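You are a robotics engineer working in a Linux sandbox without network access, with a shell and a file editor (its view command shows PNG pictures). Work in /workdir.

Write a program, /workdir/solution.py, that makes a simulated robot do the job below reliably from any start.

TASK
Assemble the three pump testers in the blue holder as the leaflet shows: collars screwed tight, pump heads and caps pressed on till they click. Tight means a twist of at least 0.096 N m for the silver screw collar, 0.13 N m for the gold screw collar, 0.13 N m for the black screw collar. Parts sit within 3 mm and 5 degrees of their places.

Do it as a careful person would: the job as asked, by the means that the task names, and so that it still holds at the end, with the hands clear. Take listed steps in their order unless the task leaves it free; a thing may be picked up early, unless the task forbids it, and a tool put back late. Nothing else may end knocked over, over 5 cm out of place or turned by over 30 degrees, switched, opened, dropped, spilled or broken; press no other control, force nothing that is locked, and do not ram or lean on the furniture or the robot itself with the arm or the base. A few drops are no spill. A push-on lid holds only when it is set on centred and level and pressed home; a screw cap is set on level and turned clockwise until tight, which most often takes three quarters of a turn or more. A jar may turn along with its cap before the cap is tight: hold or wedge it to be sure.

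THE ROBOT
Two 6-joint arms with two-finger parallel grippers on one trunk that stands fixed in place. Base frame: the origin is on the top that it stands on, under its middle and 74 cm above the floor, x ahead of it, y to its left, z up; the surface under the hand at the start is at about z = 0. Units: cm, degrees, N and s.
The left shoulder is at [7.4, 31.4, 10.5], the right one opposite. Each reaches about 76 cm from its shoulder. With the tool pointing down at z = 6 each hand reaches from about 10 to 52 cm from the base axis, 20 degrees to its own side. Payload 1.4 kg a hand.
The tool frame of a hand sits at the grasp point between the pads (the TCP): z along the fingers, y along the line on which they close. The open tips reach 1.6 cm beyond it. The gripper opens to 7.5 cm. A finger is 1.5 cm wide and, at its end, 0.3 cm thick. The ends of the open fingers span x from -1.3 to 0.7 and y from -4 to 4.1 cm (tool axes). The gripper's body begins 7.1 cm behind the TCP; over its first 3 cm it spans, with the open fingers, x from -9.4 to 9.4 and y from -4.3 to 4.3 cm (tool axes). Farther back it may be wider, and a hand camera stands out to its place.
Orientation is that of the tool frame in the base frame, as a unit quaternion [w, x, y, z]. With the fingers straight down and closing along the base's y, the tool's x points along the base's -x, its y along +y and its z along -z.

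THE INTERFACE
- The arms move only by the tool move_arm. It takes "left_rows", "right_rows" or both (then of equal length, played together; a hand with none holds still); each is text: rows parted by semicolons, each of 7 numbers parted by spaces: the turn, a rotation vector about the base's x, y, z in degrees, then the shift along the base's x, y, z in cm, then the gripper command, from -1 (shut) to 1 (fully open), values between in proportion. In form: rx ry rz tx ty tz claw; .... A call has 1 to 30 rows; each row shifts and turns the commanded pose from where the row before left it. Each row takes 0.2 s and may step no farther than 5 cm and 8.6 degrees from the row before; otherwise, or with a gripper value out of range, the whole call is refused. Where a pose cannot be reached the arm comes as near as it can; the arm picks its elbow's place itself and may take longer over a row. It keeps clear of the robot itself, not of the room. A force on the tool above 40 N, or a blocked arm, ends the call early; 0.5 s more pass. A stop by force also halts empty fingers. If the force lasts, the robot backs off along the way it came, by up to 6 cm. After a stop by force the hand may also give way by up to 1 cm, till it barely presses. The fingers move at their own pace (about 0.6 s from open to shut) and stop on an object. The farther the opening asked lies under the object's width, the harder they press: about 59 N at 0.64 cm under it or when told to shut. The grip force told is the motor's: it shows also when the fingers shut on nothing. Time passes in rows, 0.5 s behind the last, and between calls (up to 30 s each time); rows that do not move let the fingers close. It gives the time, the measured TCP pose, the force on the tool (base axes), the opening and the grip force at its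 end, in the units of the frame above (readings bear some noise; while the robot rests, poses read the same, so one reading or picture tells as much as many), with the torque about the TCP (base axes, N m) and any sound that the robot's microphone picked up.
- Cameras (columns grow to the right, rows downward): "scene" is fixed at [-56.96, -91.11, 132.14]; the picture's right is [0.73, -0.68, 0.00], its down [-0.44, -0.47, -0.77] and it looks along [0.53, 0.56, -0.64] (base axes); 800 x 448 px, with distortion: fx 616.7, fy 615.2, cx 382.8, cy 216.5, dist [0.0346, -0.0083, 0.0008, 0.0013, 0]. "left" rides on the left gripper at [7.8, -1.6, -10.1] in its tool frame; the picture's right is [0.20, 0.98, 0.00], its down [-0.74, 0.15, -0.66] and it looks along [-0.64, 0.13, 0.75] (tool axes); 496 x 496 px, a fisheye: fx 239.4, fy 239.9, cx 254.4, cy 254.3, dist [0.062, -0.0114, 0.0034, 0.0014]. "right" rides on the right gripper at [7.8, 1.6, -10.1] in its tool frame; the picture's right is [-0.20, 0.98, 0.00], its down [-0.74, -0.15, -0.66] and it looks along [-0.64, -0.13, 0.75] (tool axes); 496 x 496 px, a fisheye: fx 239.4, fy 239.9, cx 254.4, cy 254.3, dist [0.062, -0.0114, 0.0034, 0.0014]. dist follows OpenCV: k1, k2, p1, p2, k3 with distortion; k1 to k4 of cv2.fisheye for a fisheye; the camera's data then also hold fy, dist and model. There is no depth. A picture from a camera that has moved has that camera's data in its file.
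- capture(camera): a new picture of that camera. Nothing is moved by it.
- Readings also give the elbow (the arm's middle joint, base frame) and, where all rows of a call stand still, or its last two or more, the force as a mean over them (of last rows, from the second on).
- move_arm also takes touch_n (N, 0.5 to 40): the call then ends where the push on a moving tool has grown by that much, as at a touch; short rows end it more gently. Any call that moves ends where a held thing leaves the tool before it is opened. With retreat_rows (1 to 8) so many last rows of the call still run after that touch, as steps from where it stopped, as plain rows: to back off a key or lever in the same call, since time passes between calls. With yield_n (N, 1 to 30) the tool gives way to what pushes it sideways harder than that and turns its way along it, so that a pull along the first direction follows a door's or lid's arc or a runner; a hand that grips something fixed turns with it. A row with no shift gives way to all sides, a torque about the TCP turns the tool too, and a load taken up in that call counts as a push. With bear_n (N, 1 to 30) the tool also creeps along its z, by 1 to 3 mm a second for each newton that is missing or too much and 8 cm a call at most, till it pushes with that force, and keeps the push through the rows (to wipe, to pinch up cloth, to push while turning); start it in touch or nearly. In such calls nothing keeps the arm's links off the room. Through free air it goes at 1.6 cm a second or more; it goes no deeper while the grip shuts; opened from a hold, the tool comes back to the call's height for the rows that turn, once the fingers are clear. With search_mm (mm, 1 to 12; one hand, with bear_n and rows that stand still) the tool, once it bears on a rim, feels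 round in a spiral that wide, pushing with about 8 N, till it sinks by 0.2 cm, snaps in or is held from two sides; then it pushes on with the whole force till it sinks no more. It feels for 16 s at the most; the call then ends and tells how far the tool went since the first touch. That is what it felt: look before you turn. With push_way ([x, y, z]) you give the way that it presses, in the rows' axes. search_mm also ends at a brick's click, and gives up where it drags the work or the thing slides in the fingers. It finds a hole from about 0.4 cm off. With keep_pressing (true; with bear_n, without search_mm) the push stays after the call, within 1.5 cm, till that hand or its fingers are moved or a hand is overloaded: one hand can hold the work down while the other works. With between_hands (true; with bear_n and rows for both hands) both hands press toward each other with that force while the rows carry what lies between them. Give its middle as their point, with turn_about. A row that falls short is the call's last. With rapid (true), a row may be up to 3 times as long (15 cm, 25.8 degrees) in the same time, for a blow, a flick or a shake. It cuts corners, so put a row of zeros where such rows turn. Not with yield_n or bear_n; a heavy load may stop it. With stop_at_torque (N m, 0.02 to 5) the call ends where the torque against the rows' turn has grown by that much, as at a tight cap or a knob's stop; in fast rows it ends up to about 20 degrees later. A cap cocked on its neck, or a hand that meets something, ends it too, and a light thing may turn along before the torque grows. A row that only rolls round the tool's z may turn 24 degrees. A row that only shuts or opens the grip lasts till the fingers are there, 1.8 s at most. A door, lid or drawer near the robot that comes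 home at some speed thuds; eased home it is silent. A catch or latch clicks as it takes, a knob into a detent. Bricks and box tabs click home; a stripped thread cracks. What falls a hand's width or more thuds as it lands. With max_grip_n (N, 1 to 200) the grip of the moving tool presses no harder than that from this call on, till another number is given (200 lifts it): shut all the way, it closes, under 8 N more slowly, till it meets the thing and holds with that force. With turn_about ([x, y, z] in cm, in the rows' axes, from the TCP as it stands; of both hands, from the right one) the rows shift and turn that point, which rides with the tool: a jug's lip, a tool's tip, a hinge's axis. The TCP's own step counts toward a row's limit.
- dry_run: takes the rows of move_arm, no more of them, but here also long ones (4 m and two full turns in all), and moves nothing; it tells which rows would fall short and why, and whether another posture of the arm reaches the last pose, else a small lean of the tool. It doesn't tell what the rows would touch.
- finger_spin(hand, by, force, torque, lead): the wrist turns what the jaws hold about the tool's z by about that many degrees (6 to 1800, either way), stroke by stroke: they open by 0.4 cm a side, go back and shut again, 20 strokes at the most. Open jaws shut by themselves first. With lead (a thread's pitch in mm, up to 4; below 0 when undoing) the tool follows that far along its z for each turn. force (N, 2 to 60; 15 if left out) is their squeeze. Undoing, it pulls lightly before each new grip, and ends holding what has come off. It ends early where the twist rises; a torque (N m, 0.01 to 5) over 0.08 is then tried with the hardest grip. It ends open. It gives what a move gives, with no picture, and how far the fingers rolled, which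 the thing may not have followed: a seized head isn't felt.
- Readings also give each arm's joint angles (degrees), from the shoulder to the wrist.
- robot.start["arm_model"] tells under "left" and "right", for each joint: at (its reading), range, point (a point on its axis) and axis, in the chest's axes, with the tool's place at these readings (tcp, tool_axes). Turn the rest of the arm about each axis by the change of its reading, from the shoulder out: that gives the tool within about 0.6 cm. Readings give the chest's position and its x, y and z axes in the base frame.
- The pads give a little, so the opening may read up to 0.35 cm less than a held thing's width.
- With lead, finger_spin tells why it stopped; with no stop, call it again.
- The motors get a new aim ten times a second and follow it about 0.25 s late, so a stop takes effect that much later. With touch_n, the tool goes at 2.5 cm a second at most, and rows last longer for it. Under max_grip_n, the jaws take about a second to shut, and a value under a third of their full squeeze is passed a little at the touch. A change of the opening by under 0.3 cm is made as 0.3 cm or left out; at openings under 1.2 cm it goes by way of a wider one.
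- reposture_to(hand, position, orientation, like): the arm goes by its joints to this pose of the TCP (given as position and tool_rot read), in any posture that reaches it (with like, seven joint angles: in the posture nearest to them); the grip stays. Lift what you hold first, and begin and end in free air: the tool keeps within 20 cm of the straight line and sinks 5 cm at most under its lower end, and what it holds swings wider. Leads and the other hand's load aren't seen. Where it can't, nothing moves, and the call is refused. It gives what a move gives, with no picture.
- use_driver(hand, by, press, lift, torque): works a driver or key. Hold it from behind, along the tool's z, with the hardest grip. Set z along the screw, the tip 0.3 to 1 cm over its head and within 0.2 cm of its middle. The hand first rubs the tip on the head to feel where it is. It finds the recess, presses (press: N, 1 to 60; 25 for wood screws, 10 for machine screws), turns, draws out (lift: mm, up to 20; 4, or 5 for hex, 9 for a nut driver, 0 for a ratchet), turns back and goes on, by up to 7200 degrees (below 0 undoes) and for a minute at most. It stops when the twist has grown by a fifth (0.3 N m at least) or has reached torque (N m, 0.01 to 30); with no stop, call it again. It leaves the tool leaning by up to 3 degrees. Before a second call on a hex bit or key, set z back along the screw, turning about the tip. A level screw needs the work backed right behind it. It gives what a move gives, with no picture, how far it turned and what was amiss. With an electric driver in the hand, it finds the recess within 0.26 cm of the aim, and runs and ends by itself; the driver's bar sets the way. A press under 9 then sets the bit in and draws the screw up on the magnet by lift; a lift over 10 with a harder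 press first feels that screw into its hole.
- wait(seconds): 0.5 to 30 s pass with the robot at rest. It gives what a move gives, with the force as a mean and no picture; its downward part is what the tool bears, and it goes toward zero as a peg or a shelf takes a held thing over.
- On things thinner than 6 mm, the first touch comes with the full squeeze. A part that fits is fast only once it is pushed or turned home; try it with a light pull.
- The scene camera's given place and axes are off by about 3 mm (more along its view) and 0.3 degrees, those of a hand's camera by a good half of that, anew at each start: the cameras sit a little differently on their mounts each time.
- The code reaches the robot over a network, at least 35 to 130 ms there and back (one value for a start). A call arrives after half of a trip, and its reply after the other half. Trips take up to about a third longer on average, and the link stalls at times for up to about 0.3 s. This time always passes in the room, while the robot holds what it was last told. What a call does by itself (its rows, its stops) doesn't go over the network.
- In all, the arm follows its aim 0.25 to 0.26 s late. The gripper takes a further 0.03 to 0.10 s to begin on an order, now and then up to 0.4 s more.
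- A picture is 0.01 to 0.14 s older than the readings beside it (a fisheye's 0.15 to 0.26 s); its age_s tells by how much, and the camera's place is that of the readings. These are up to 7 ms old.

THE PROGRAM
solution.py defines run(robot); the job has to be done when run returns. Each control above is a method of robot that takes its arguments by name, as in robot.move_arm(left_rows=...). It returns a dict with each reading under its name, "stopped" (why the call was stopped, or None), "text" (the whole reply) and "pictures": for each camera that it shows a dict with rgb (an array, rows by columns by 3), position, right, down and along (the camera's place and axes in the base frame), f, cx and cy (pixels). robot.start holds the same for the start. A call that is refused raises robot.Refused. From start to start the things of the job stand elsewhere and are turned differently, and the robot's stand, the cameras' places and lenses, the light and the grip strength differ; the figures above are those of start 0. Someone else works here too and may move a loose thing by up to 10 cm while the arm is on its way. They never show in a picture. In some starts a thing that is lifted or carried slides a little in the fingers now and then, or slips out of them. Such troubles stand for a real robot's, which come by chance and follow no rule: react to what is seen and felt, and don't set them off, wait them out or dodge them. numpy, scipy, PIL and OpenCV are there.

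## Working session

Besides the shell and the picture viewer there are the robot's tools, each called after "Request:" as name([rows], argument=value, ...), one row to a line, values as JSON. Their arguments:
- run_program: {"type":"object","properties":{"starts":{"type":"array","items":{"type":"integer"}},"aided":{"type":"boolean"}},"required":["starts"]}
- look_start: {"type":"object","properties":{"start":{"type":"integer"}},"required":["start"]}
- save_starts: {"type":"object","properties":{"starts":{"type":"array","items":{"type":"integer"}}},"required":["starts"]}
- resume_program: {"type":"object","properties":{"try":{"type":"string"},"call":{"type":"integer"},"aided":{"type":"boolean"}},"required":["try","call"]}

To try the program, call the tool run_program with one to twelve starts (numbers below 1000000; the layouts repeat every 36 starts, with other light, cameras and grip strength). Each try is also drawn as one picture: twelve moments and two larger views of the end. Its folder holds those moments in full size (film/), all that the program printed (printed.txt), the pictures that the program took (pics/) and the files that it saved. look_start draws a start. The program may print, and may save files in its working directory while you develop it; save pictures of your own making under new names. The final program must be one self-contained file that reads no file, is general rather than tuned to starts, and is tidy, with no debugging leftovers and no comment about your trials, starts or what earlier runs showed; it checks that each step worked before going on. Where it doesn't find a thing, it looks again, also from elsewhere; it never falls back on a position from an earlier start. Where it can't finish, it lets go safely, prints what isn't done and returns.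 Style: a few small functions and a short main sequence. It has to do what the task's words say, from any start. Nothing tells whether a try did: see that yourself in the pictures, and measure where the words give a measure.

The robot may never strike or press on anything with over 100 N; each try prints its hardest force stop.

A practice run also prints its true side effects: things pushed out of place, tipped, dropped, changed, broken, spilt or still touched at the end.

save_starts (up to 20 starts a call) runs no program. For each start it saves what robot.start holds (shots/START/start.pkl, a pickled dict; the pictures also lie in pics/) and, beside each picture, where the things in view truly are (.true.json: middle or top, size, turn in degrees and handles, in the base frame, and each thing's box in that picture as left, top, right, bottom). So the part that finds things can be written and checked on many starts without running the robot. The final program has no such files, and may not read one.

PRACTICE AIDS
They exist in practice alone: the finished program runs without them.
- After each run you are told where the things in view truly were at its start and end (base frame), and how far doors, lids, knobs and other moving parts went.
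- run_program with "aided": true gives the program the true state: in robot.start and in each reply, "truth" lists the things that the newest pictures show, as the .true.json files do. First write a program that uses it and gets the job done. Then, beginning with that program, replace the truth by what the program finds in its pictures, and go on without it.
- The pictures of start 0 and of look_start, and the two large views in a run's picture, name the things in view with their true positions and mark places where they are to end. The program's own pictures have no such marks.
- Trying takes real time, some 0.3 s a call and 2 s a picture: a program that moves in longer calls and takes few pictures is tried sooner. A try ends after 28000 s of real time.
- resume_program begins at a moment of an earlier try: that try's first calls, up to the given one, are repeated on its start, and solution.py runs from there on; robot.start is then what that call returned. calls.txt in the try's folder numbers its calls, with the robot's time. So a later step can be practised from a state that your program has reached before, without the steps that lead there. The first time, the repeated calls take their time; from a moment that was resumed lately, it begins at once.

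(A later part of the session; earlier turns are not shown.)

```bash
cd /workdir; ls; wc -l src/*.py; cat src/h_main.py
```

```text
__pycache__
a.txt
aid.py
b.txt
build.sh
cal1.py
cell0.pkl
cell19.pkl
cell33.pkl
cell6.pkl
cell8.pkl
cell8r.pkl
cells
chk.py
core.py
crop.py
db.py
dev.py
dev_solution.py
drop.py
dv.py
e1.py
e2.py
e3.py
e4.py
ed.py
edges.pkl
eps.py
fake.py
final_v1.py
geo.py
hold.py
j1.py
j2.py
j3.py
j4.py
j5.py
k1.py
k2.py
k3.py
k4.py
k5.py
k6.py
k7.py
k8.py
k9.py
kin.py
m1.py
m2.py
m3.py
m4.py
mem.txt
mkviews.py
mont.py
n1.py
n2.py
n3.py
n4.py
n5.py
n6.py
o1.txt
o2.txt
ov.py
p1.py
p1_030_start62.pkl
p1_031_start52.pkl
p2.py
p3.py
p3_030_start62.pkl
p3_031_start52.pkl
p4.py
p5.py
p6.py
pa1.py
pa2.py
pa3.py
pa4.py
pa5.py
pics
plotl.py
poses.pkl
poses2.pkl
q1.py
q2.py
q3.py
q4.py
q5.py
r1.py
r1a.pkl
r1b.pkl
r2.py
r3.py
r4.py
raw.py
runs
s1.pkl
s1.py
s10.py
s11.py
s12.py
s13.py
s14.py
s15.py
s16.pkl
s16.py
s17.py
s18.py
s19.py
s2.py
s20.py
s21.py
s22.py
s23.py
s24.py
s25.pkl
s25.py
s26.py
s27.py
s28.py
s3.pkl
s3.py
s4.pkl
s4.py
s5.py
s6.py
s7.py
s8.py
s9.py
seg.py
shots
shotsdb.py
solution.py
src
src_old1
src_old10
src_old11
src_old12
src_old13
src_old2
src_old3
src_old4
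src_old5
src_old6
src_old7
src_old8
src_old9
start0
t1.py
t2.py
t3.py
t4.py
t5.py
t6.py
t7.py
t8.py
t9.py
tb.py
tr.py
truth.py
u1.py
u10.py
u11.py
u12.py
u13.py
u2.py
u3.py
u4.py
u5.py
u6.py
u7.py
u8.py
u9.py
v
views.pkl
w1.py
w10.pkl
w10.py
w11.py
w12.py
w13.py
w14.py
w15.py
w2.py
w3.py
w4.py
w5.py
w6.py
w7.py
w8.py
w9.py
xp.py
z1.py
z10.py
z2.py
z3.py
z4.py
z5.pkl
z5.py
z6.py
z7.py
z8.py
z9.py
   332 src/a_base.py
   326 src/b_arm.py
   335 src/c_cell.py
   192 src/d_parts.py
   306 src/e_sight.py
   201 src/f_plan.py
   389 src/g_skills.py
   161 src/h_main.py
  2242 total


# ---------------------------------------------------------------- the job

def explore(cell):
    """Calibrates both arms on the holder, then finds the leaflet and the parts."""
    find_holder(cell)
    for arm in cell.arms:
        calibrate_arm(cell, arm)
        survey(cell, arm, table_points(cell, arm), cell.views)
    for view in cell.views:
        edges = fit_holder(cell, view, np.repeat([0.5 * DEG, 0.3], 3))[1]
        view.edges = edges if len(edges) > 100 else []
    calibrate(cell, matching_rays(cell.views))
    find_fixtures(cell)
    for part in cell.parts:
        if part.kind == "pump":
            part.go(part.racked(cell))
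    find_parts(cell, [part for part in cell.parts if part.p is None], cell.views)
    cell.unknown_height, cell.views = 0, []


def fell_home(cell, part):
    """Whether a part that slipped out over its seat, or over the rack, has dropped in there."""
    seat = part.seated(cell)
    for home in [seat] + [part.racked(cell)] * (part.kind == "pump"):
        if norm((part.missed[0] - home.p)[:2]) < 2 and part.missed[0][2] > home.middle[2]:
            part.go(home)
            if shows(cell, part, tries=2):
                part.engaged = home is seat
                return True
            part.p = None
    return False


def look_round(cell, centre, radius, views):
    """Adds to the views till they show the table round a point."""
    for arm in sorted(cell.arms, key=lambda arm: arm.is_parked):
        points = table_points(cell, arm)
        points = points[norm((points - centre)[:, :2]) < radius]
        if len(points) > 8:
            survey(cell, arm, points, views)


def find_bottle(cell, bottle, views):
    """Gives a pose to a bottle, however it has come to lie, if its paint shows in the pictures."""
    spots = [spot for height in (2, 5) for spot in painted_spots(cell, bottle, views, cell.furniture(), height)[:2]]
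    guess, score = max((tumbled(cell, bottle, spot, views) for spot in spots), key=lambda found: found[1], default=(None, 0))
    if score > 0.6:
        for arm in sorted(cell.arms, key=lambda arm: abs(arm.shoulder[1] - guess.p[1])):
            survey(cell, arm, guess.middle + grid(*[(-3, 0, 3)] * 2, (0, 2)), views)
        guess, score = tumbled(cell, bottle, guess.middle, views)
    if score > 0.85:
        bottle.go(guess)
        orient(cell, bottle, views)


def follow_knocks(cell, fallen, views):
    """Looks for the loose parts round a fallen one that the pictures no longer show at their places."""
    for part in cell.parts:
        if part is not fallen and part.p is not None and part.on_table and norm(part.middle - fallen.middle) < 22:
            hiding, before = cell.furniture() + cell.part_solids([part]), part.placed(np.zeros(3), np.eye(3))
            if len(near := best_views(views, part.middle, hiding, 3)) > 1 and weigh(part, near, 0.75, hiding)[1] < 0.33:
                part.lost("is knocked away", fell=True)
                if part.kind != "bottle":
                    find_parts(cell, [part], views, True, 0.45)
                    part.go(before if part.p is None else part)


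def search(cell, part):
    """Looks for a lost part, first round where it was and then all over the table."""
    cell.unknown_height = part.tester.height + 0.4 if part.kind == "bottle" else 4
    views = []
    for radius, enough in (13, 0.36), (25, 0.36), (200, 0.36), (200, 0.27):
        look_round(cell, *(part.missed[0], radius) if part.missed else (UP, 200), views)
        if part.kind == "bottle":
            find_bottle(cell, part, views)
        else:
            find_parts(cell, [part], views, part.fell or radius > 13, enough)
        if part.p is not None:
            height, cell.unknown_height = cell.unknown_height, 0
            if part.kind == "bottle":
                return follow_knocks(cell, part, views)
            if hold_scores(cell, part).max() > 0:
                return
            part.p, cell.unknown_height = None, height
    raise Hopeless(f"the {part} is not to be found")


def back_off(cell):
    """After a trouble: lifts the working hand clear, and puts down what it holds."""
    for arm in cell.arms:
        if arm.is_parked:
            continue
        if not arm.part and arm.opening == 0:
            release(arm, 4.5)
        else:
            arm.lift(arm.part.seated(cell).rise + 0.5 if arm.part else 4.5)
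        if part := arm.part:
            has_slid(cell, arm)
            spots = [part.racked(cell)] if part.kind == "pump" else free_spots(cell, part)
            set_down(cell, arm, max(spots, key=lambda spot: placing(cell, arm, spot)[0]))


def next_move(cell, parts):
    """Makes one carry toward getting the parts of a step seated."""
    while part := next((part for part in cell.parts if part.p is None), None):
        if not (part.fell and part.kind != "bottle" and fell_home(cell, part)):
            search(cell, part)
    for part in parts:
        if part.engaged and not part.done:
            part.go(part.seated(cell).moved(sideways(REST[part.kind] / 2 * UP)))
    early = hemmed_in(cell) if not any(part.done for part in cell.parts) else None
    part, move = early or choose(cell, [part for part in parts if part.fell] or parts)
    pick(cell, part, move)
    if move.goal.on_table:
        set_down(cell, move.arm, move.goal)
    else:
        seat(cell, move.arm, part)


def assemble(cell):
    """Works through the leaflet's steps, and tries again where something goes wrong."""
    troubled = False
    for _ in range(45):
        if not (left := [part for part in cell.parts if not part.done]):
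            return
        try:
            if troubled:
                back_off(cell)
            troubled = False
            next_move(cell, [part for part in left if part.kind == left[0].kind])
        except Trouble as trouble:
            print(f"Trying again: {trouble}.")
            troubled = True
    raise Hopeless("too many tries")


def wind_up(cell):
    """Puts down what is still held, and parks both arms."""
    for _ in range(3):
        try:
            back_off(cell)
            for arm in cell.arms:
                cell.park(arm)
            return
        except Trouble as trouble:
            print(f"While clearing the hands: {trouble}.")


def run(robot):
    cell = Cell(robot)
    cell.parts = [Part(kind, tester) for kind in KINDS for tester in TESTERS]
    try:
        explore(cell)
        assemble(cell)
    except (Trouble, Hopeless) as trouble:
        print(f"Stopping: {trouble}.")
    wind_up(cell)
    left = [str(part) for part in cell.parts if not part.done]
    print("Not done: " + ", ".join(left) if left else "All three testers are assembled.")
```

```bash
cd /workdir; cat src/g_skills.py; cat drop.py; cat ed.py
```

```text
# ---------------------------------------------------------------- taking a part

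SQUEEZE = {"bottle": 35, "pump": 45, "collar": 55, "head": 55, "cap": 15}
FLANGED = ("pump", "collar")
SLIDES = grid(np.arange(-8, 9) * 0.075, (-0.08, 0, 0.08), np.arange(-38, 15) * 0.075)  # along the pads, across them, up
SLIDE_PROOF = {"bottle": 0.13, "pump": 0.08, "collar": 0.1, "cap": 0.13}  # how much better a slide has to fit a picture


def locate(cell, part, view):
    """Corrects a part's place from a close picture; tells whether the picture shows it."""
    hiding = cell.furniture() + cell.part_solids([part])
    reach = 1.5 if part.on_table else 0.7
    ranges, steps, guesses = [reach * MOTIONS[0], reach * MOTIONS[1]], [25, 25], [part]
    if part.kind == "bottle" or abs(part.R[2, 2]) < 0.5:
        ranges, steps = ranges + [20 * DEG * MOTIONS[5]], steps + [9]
        if part.kind == "head":  # from afar, a lying head looks much the same whichever way it points
            guesses += [part.moved(angle * DEG * MOTIONS[5]) for angle in (-45, 45, 90)]
    seen, score = max((fit(guess, view, ranges, steps, hiding) for guess in guesses), key=lambda found: found[1])
    if score + 0.45 * paint_fit(seen, view, hiding if part.on_table else ()) < 0.36:
        return False
    part.go(seen)
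    orient(cell, part, [view])
    return True


def hover(cell, part, move, height):
    """Takes the open fingers over a part; gives the tool's pose for the grasp."""
    p, R = tool_pose(part, move.grasp, move.spin, move.pitch)
    cell.tried.append((str(part), move.arm, p, R))
    move.arm.opening = move.grasp.width + PLAY
    cell.go(move.arm, p + height * UP, R)
    return p, R


def approach(cell, part, move):
    """Brings the open fingers round a part; gives the picture from just above, and whether it showed the part."""
    arm, height = move.arm, min(part.rise, 5)
    planned = hover(cell, part, move, height)
    view = arm.look()
    if not (seen := locate(cell, part, view)) and part.on_table:
        raise part.lost("is not where it was")
    p, R = tool_pose(part, move.grasp, move.spin, move.pitch)
    if norm(p - planned[0]) > 1.2 or norm(log(R @ planned[1].T)) > 15 * DEG:
        raise Trouble(f"the {part} lies otherwise than thought")
    arm.settle(p + height * UP, R, 0.3, 2)
    arm.settle(p, R, 0.12, 5)
    if norm(arm.miss(p, R)[:3] / vec(0.45, 0.45, 0.8)) > 1:
        raise Trouble(f"the fingers are held up on their way to the {part}")
    return view, seen


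def measure_hold(cell, arm, part, before):
    """Sees how a part sits in the fingers; the picture from before the grasp helps to tell the depth."""
    view = arm.look()
    p, R = arm.pose()
    level, across = unit(np.cross(UP, R[:, 1])), R[:, 1]
    centred = part.moved(sideways(across * ((p - part.middle) @ across)))
    seen, score = fit(centred, view, [sideways(0.45 * level), sideways(0.12 * across)], (13, 3), cell.furniture())
    seen = seen if score > 0.12 else centred
    along = (seen.p - centred.p) @ level
    slopes = [ray @ level / ray[2] for ray in p + R @ GRIP - [before.t, view.t]]
    best, up = np.linalg.lstsq([[1, -slopes[0]], [1, -slopes[1]], [0, 0.75]], [0, along, 0], rcond=None)[0]
    part.go(seen.moved(sideways((best - along) * level + up * UP)))
    arm.hold(part)


def pick(cell, part, move):
    """Grips a part and lifts it clear."""
    arm, rise = move.arm, part.rise
    view, seen = approach(cell, part, move)
    across = tool_pose(part, move.grasp, move.spin, move.pitch)[1][:, 1]
    arm.grip(0, SQUEEZE[part.kind])
    if part.kind in FLANGED and part.R[2, 2] > 0.9 and not (part.engaged or move.grasp.roll) and arm.width > move.grasp.width:
        arm.grip(move.grasp.width + PLAY)  # they are on its flange, so it stands higher up the line of sight than thought
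        part.go(part.moved(sideways(0.4 * (view.t - part.p) / (view.t - part.p)[2])))
        arm.settle(*tool_pose(part, move.grasp, move.spin, move.pitch), 0.12, 3)
        arm.grip(0, SQUEEZE[part.kind])
    if not -0.5 < arm.width - move.grasp.width < (0.45 if part.engaged or move.grasp.roll else 0.2):
        raise Trouble(f"the fingers do not hold the {part}") if seen else part.lost("is gone", fell=True)
    if not part.engaged:
        part.go(part.moved(np.r_[0, 0, 0, np.cross(across, arm.pose()[1][:, 1])]))
        measure_hold(cell, arm, part, view)
        arm.lift(rise)


def has_slid(cell, arm, refit=False):
    """Sees whether the part has slid or swung in the fingers, and notes it if so. They hide too much of a head."""
    if (part := arm.part).kind == "head":
        return False
    view, (p, R), hiding = arm.look(), arm.pose(), cell.part_solids([part])
    shifts = SLIDES @ [unit(np.cross(UP, R[:, 1])), R[:, 1], UP]
    scores = edge_fit(part, view, shifts @ MOTIONS[:3], hiding) - 0.1 * np.minimum(norm(shifts), 1) ** 2
    seen, gain = part.moved(sideways(shifts[scores.argmax()])), scores.max() - scores[norm(shifts) < 0.25].max()
    slid = gain > SLIDE_PROOF[part.kind] and (part.kind != "bottle" or norm(seen.p - part.p) > 0.45)
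    if scores.max() < 0.2:
        tilts = np.arange(-50, 51, 2.5)[:, None] * DEG * R[:, 1]
        swings = np.c_[(exp(tilts) - np.eye(3)) @ (part.middle - p - R @ GRIP), tilts]
        swings = np.vstack([swings + z * MOTIONS[2] for z in np.arange(-1.2, 0.7, 0.1)])
        if (scores := edge_fit(part, view, swings, hiding)).max() > 0.3:
            seen, slid = part.moved(swings[scores.argmax()]), True
    if slid or refit and scores.max() > 0.2:
        part.go(seen)
        arm.hold(part)
    return slid


# ---------------------------------------------------------------- seating a part

REST = {"bottle": 0, "pump": 0, "collar": 0.6, "head": 0.1, "cap": 0.1}  # above its seat, before it is fastened
OVERHANG = {"bottle": 0.08, "collar": -0.08, "head": 0.07, "cap": 0.22}  # toward the camera, beyond where it seems to be
OFFSETS = 0.04 * grid(range(-30, 31), range(-20, 21)).reshape(61, 41, 2)  # of a seat from where it is seen: along, across
FIRM_SQUEEZE = 36
SCREWING_SQUEEZE = 21  # the fingers slip before the thread can come to harm


def as_seen(cell, view, part):
    """A part that is fixed to the holder, moved to where a picture shows the holder to be."""
    nudge, edges = fit_holder(cell, view, np.repeat([0.3 * DEG, 0.2], 3))
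    Rc, t = nudged(view, nudge * (len(edges) > 25))
    return Part(part.kind, part.tester, view.t + view.R @ Rc.T @ (part.p - t), part.R)


def stack_lean(cell, view, goal, seen):
    """How the parts below a goal lean in their pocket: the shift for each cm above the holder."""
    leans = grid(*[np.linspace(-4, 4, 33) * DEG] * 2, [0])
    turns, pivot = np.cross(UP, leans), seen.p + (HOLDER_TOP - goal.p[2]) * UP
    scores = -0.02 * (norm(leans) / (2 * DEG)) ** 2
    for part in cell.parts:
        if part.tester is goal.tester and part.done:
            shifted = part.placed(seen.p - goal.p, np.eye(3))
            motions = np.c_[np.cross(turns, shifted.middle - pivot), turns]
            scores += edge_fit(shifted, view, motions, cell.furniture() + cell.part_solids([part]))
    return leans[scores.argmax()]


def carry(cell, arm, goal):
    """Takes the held part over a goal; gives the goal, spun to suit the hold."""
    for _ in range(3):
        score, spun = placing(cell, arm, goal)
        if score <= 0:
            raise Trouble(f"no room to put the {goal} down as it is held")
        cell.go(arm, *arm.bringing(spun, goal.rise))
        if not has_slid(cell, arm, refit=goal.kind == "bottle"):
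            return spun
    raise Trouble(f"the {goal} does not stay still in the fingers")


def height_over(arm, goal):
    return (arm.part.p - goal.p)[2]


def lower(arm, goal, floor, steps=(0.6,)):
    """Lowers the held part over a goal till it rests on something or gets to a floor; gives its height."""
    for step in steps:
        height, before = height_over(arm, goal), np.inf
        while floor < height < before - 0.25:
            arm.line(*arm.bringing(goal, max(height - step, floor - step / 2)), 0.25, 0, FADE[4:])
            height, before = height_over(arm, goal), height
    return height


def hand_axes(arm, goal):
    """The level directions, over a goal, toward the hand's camera and along the line on which the fingers close."""
    closing = arm.bringing(goal)[1][:, 1]
    return np.array([np.cross(UP, closing), closing])


def beside(arm, goal, along, across):
    return goal.moved(sideways(vec(along, across) @ hand_axes(arm, goal)))


def room_over(cell, arm, goal, height):
    p, R = arm.bringing(goal, height)
    return hold_room(cell, arm, goal, p[None], R[None], arm.width, 0.5)[0]


def touch_down(cell, arm, goal):
    """Sets the held part on the ledge beside the opening; gives by how much it lands higher than thought."""
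    (aside, height), errors = goal.ledge(), []
    way = max((1, -1), key=lambda way: room_over(cell, arm, beside(arm, goal, 0, way * aside), height))
    for more in (0, 0.35, -0.35):
        spot = beside(arm, goal, 0, way * (aside + more))
        arm.settle(*arm.bringing(spot, height + 0.9), 0.15, 3)
        errors.append(lower(arm, spot, height - 1, (0.6, 1)) - height)
        arm.line(*arm.bringing(spot, height + max(errors[-1], 0) + 0.6), fade=[0])
        if errors[-1] > -0.5:
            break
    return max(errors) * (abs(max(errors)) < 1)


def gauge(cell, arm, goal):
    """The goal as it is seen from close by and felt. An error in height shows one along the line of sight."""
    height, axes = goal.ledge()[1], hand_axes(arm, goal)
    arm.settle(*arm.bringing(goal, height + 0.9), 0.3, 2)
    view = arm.look()
    seen = as_seen(cell, view, goal)
    lean = axes @ stack_lean(cell, view, goal, seen) * (goal.p[2] + height - HOLDER_TOP)
    seen = beside(arm, seen, *lean * vec(0.45, 1.15))
    error, ray = touch_down(cell, arm, seen), view.t - arm.part.p
    along = 0.75 * np.clip(ray @ axes[0] / max(ray[2], 1), -0.8, 0.8) * np.clip(error, -0.6, 0.6)
    seen = beside(arm, seen.moved(sideways(error * UP)), along - OVERHANG[goal.kind], 0.07 * (goal.kind == "collar"))
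    arm.line(*arm.bringing(seen, height + 0.6), fade=[0])
    return seen


def peck(arm, goal, gate, drop):
    """Lowers the held part gently from just above an edge; gives how far it gets past."""
    arm.settle(*arm.bringing(goal, gate + 0.25 + min(drop, 2) / 3), 0.1, 2)
    return gate - lower(arm, goal, gate - 0.7 * drop)


def coax(arm, goal, gate, drop):
    """Bears lightly on a part that sticks, and nudges it about; gives the last aim, and how far it is past the edge."""
    for nudge in (0, 0), (0.17, 0), (-0.17, 0), (0, 0.17), (0, -0.17):
        aim = beside(arm, goal, *nudge)
        arm.line(*arm.bringing(aim, height_over(arm, goal) - 0.4), 0.25, 2.5, FADE[4:])
        if (depth := gate - height_over(arm, goal) - 0.08) > drop / 2:
            break
    return aim, depth


def offset(arm, goal):
    return hand_axes(arm, goal) @ (arm.part.p - goal.p)


def passing(at, play):
    """For each offset that a seat may have, the chance that a part gets past its edge at a given offset."""
    return 0.9 / (1 + (norm(OFFSETS - at) / play) ** 4)


def feel_in(cell, arm, goal, belief, gate, drop, play):
    """Gets the held part past an edge; gives the goal as it was felt, or None.

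    Each try goes where the seat is likeliest to be, and its outcome updates the belief about the seat's offset.
    """
    stalls, drift = [0.0], np.zeros(2)
    for k in range(18):
        spot = OFFSETS.reshape(-1, 2)[cv2.GaussianBlur(belief, (0, 0), 15 * play).argmax()]
        aim, usual = beside(arm, goal, *spot - drift), np.median(stalls)
        stalls.append(depth := peck(arm, aim, gate, drop))
        at = offset(arm, goal)
        outcome, drift = (1 - passing(at, play)) * (1 - 0.7 * passing(spot, play)), np.clip(drift + 0.4 * (at - spot), -0.3, 0.3)
        if abs(depth) <= drop / 2 and not -0.2 < depth - usual < 0.12 and goal.kind != "pump":
            outcome = 0.5 + passing(at, 1.5 * play) if depth > usual and k else outcome
            aim, depth = coax(arm, aim, gate, drop)
        if goal.kind != "collar" and (depth > drop / 2 or k % 4 == 1) and has_slid(cell, arm) or depth < -drop / 2:
            break
        belief *= passing(offset(arm, goal), play) if depth > drop / 2 else outcome
        if depth > drop / 2:
            return aim
        arm.line(*arm.bringing(aim, gate + 0.25 + min(drop, 2) / 3), fade=[0])
    return None


def goes_in(cell, arm, goal):
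    """Lowers the held part into its seat; tells whether it has come to rest there."""
    rest, seen = REST[goal.kind], gauge(cell, arm, goal) if goal.kind != "pump" else None
    belief = (1 + norm(OFFSETS / vec(0.33 if goal.kind == "cap" else 0.24, 0.2)) ** 2) ** -2.0
    for gate in goal.gates():
        if goal.kind == "pump":
            arm.settle(*arm.bringing(goal, gate[0] + 0.9), 0.3, 2)
            seen = as_seen(cell, arm.look(), goal)
        if not (felt := feel_in(cell, arm, seen, belief, *gate)):
            return False
    if lower(arm, felt, rest - 0.8) > rest + 0.45:
        arm.line(*arm.bringing(felt, rest), 0.5, 8)
    return (-0.09 if goal.kind == "head" else -0.6) < height_over(arm, felt) - rest < 0.9  # a head sinks deeper beside its stem


def insert(cell, arm, goal):
    """Takes the held part to a seat and puts it in, starting afresh from above if it does not go."""
    for _ in range(4 if goal.kind == "pump" else 2):
        spun = carry(cell, arm, goal)
        cell.tried.append((str(goal), arm, *arm.bringing(spun)))
        arm.grip(0, max(SQUEEZE[goal.kind], FIRM_SQUEEZE))
        if goes_in(cell, arm, spun):
            return
        arm.lift(goal.rise - height_over(arm, goal))
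    if goal.kind == "head" and arm.part.fell:  # its two ends look alike, so it may have landed the other way up
        arm.part.go(arm.part.moved(np.r_[0, 0, 0, np.pi * arm.part.R[:, 0]]))
        arm.hold(arm.part)
    raise Trouble(f"the {goal} does not go in")


def press(arm, part):
    """Pushes the gripped part down harder and harder, as far as the posture allows, till it clicks."""
    arm.grip(0, max(SQUEEZE[part.kind], FIRM_SQUEEZE))
    (p, R), most = arm.pose(), arm.strength(arm.joints()[None], arm.width)[0]
    for force in PRESSES:
        if arm.clicked or force > most or norm(arm.force) > 36 or arm.push(vec(*p[:2], arm.pose()[0][2]), R, force):
            break
    if not arm.clicked:
        raise Trouble(f"the {part} does not click")


def stroke(arm, axis, p, R, start, end, twist):
    """Turns the gripped collar clockwise; gives the angle reached, and whether the collar withstands the twist."""
    angle, width, firm, wary = start, arm.width, 0, 0
    while angle > end + DEG and firm < 3 and arm.width > width - 0.3:
        ahead = max(angle - (4 if wary else 20) * DEG, end)
        arm.orbit(axis, p, R, angle, ahead, 2.5)
        angle, lag = ahead, (arm.aim - arm.motors - arm.bias)[5] * STIFFNESS[5]
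        wary = 6 if min(lag, arm.moment[2]) > 0.17 else max(wary - 1, 0)
        firm += min(lag, arm.moment[2]) > twist
    return angle, firm >= 2


def screw(cell, arm, collar):
    """Turns the gripped collar, stroke by stroke, till it is tight; a stop that comes early is tried again."""
    (p, R), axis, width = arm.pose(), collar.p, collar.tester.collar
    angles = np.arange(-240, 241, 5) * DEG
    T = turn(2, angles)
    blocked = angles[hold_room(cell, arm, collar, axis + T @ (p - axis), T @ R, width, 0.6) < 0.4]
    last, first = blocked[blocked < 0].max() + 5 * DEG, blocked[blocked > 0].min() - 5 * DEG
    start, stops, limit = 0.0, 0, collar.turned + 1300 * DEG
    while collar.turned < limit and first - last > 30 * DEG:
        arm.grip(0, SCREWING_SQUEEZE + np.clip(collar.turned - 14.5, 0, 6))
        if not -0.5 < arm.width - width < 0.45:
            raise Trouble(f"the fingers do not hold the {collar}")
        end, tight = stroke(arm, axis, p, R, start, last, 0.1 + 1.4 * collar.tester.twist)
        sunk = 0.3 / (2 * np.pi) * np.diff(np.minimum(collar.turned + vec(0, start - end), 4 * np.pi))[0]
        collar.turned, p, stops = collar.turned + start - end, p - sunk * UP, tight * (stops + 1)
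        if stops > (0 if collar.turned > 650 * DEG else 2):
            return
        arm.push(*arm.pose(), 0)
        arm.grip(width + PLAY)
        arm.orbit(axis, p, R, end, start := first)
        arm.settle(axis + turn(2, first) @ (p - axis), turn(2, first) @ R, 0.12, 3)
    collar.turned = 0.0
    raise Trouble(f"the {collar} does not get tight")


def release(arm, height):
    """Eases off, opens the fingers (wider if the arm may drift) and draws them up."""
    p, R = arm.pose()
    arm.push(p, R, 0)
    arm.grip(min(max(arm.width, 1) + PLAY * (2.5 if arm.adrift else 1), FULL_OPENING))
    if arm.adrift:
        arm.regain()
        arm.line(p, R)
    arm.lift(height)


def shows(cell, part, arm=None, tries=4):
    """Whether a part shows at its place in the holder or the rack, if need be from other sides."""
    for k in range(tries):
        if k or arm is None:
            move = direct_move(cell, part)
            hover(cell, part, move, min(part.rise, 4))
            arm = move.arm
        view = arm.look()
        ranges, hiding = [0.6 * MOTIONS[2], sideways(0.2 * view.R[:, 0])], cell.furniture() + cell.part_solids([part])
        seen, score = fit(as_seen(cell, view, part), view, ranges, (13, 5), hiding)
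        if score > 0.26 and score + 0.45 * paint_fit(seen, view) > 0.37:
            return True
    return False


def seat(cell, arm, part):
    """Brings the gripped part to its seat and fastens it there."""
    goal, arm.clicked = part.seated(cell), False
    if not part.engaged:
        insert(cell, arm, goal)
    arm.part, part.engaged = None, True
    if part.kind == "collar":
        screw(cell, arm, part)
    elif part.kind in PRESSED:
        press(arm, part)
    part.go(goal)
    part.done, cell.leeway = True, LEEWAY
    release(arm, min(part.rise, 4))
    if part.kind not in PRESSED and not shows(cell, part, arm):
        raise part.lost("does not show at its seat", fell=True)


def set_down(cell, arm, spot):
    """Stands or lays the held part on the table, or hangs a pump back in its rack."""
    part = arm.part
    if spot.on_table:
        spot = carry(cell, arm, spot)
        arm.settle(*arm.bringing(spot, 0.6), 0.15, 3)
        lower(arm, spot, -1.5)
        spot = part.resting(part.middle, spot.R)
    else:
        insert(cell, arm, spot)
    release(arm, 4)
    part.go(spot)
"""dev harness: lets go of parts in mid-carry, to practise the recovery"""
import sys,numpy as np,core,tr,aid
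from core import *
from tr import G,P,B
S=dict(kinds=('bottle',),upto='bottle',count={},rng=None,most=1,eps=[])
CALL=Arm.call
def call(arm,aims,options):
    part=arm.part
    names=[f.f_code.co_name for f in frames()]
    if part and part.kind in S['kinds'] and S['count'].get(str(part),0)<S['most'] and 'carry' in names and 'travel' in names and 'park' not in names and 'insert' in names and len(aims)>3:
        if S['rng'] is None: S['rng']=np.random.default_rng(int(abs(G['cell'].holder[1])*1e6))
        S['count'][str(part)]=S['count'].get(str(part),0)+1
        k=int(S['rng'].integers(0,len(aims)-2))
        steps,rows=arm.rows(aims[:k+3],0); key=arm.name+'_rows'; R=[r.split() for r in rows[key].split(';')]
        for r in R[k:]: r[6]='%.3f'%min(2*(arm.width+0.9)/7.5-1,1)
        arm.read(arm.robot.move_arm(**{key:';'.join(' '.join(r) for r in R)})); arm.aim=aims[k+2]
        CALL(arm,[arm.aim]*5,{})
        P(f'DROP {part} row {k}/{len(aims)} from {arm.pose()[0]} w {arm.width}')
        S['eps'].append([str(part),G['robot'].clock,None])
        return True
    return CALL(arm,aims,options)
def frames():
    f=sys._getframe(1)
    while f: yield f; f=f.f_back
Arm.call=call
def state(part):
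    x=G['robot'].truth.get(aid.name(part))
    return f"true {np.array(x['centre'])-tr.off()} tilt {x['tilt']} yaw {x['yaw']} z {x['foot_top_z']}"+(' OLD' if x['n']<G['robot'].n-1 else '') if x else ''
def assemble(cell):
    G['most']=60
    for kind in KINDS[:KINDS.index(S['upto'])+1]:
        troubled,n=False,0
        while left:=[p for p in cell.parts if p.kind==kind and not p.done and p.tester not in S.setdefault('out',[])]:
            try:
                if troubled: core.back_off(cell)
                troubled=False
                core.next_move(cell,left)
                if not any(p.fell and not p.done for p in left): n=0
            except Trouble as t:
                P(f'Trying again: {t}.'); troubled=True; n+=1
                if n<9: continue
                give_up(cell,left,'too many'); n=0
            except Hopeless as t: give_up(cell,left,t); n=0; troubled=True
    for p in cell.parts:
        if str(p) in S['count']: B(p,'OK' if p.done else 'FAILED',state(p) if not p.done else '')
def give_up(cell,left,why):
    part=next((p for p in left if p.fell),left[0]); S['out'].append(part.tester); cell.unknown_height=0; cell.leeway=LEEWAY
    B('GIVE UP',part,why,state(part))
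    cell.parts=[p for p in cell.parts]
    for p in cell.parts:
        if p.tester is part.tester and p.p is None: p.p,p.R=vec(90,90,0),np.eye(3)
core.assemble=assemble
tr.wrap(core,'search',after=lambda c,r,cell,part:P('FOUNDAS',part,part.middle,part.R[:,2],state(part)))
def sub(path,old,new,count=1):
    s=open(path).read()
    assert s.count(old)>=1,(path,old)
    assert count!=1 or s.count(old)==1,(path,old,s.count(old))
    open(path,'w').write(s.replace(old,new))
A,B,C,D,E,F,G,H=[f'src/{n}.py' for n in 'a_base b_arm c_cell d_parts e_sight f_plan g_skills h_main'.split()]
```

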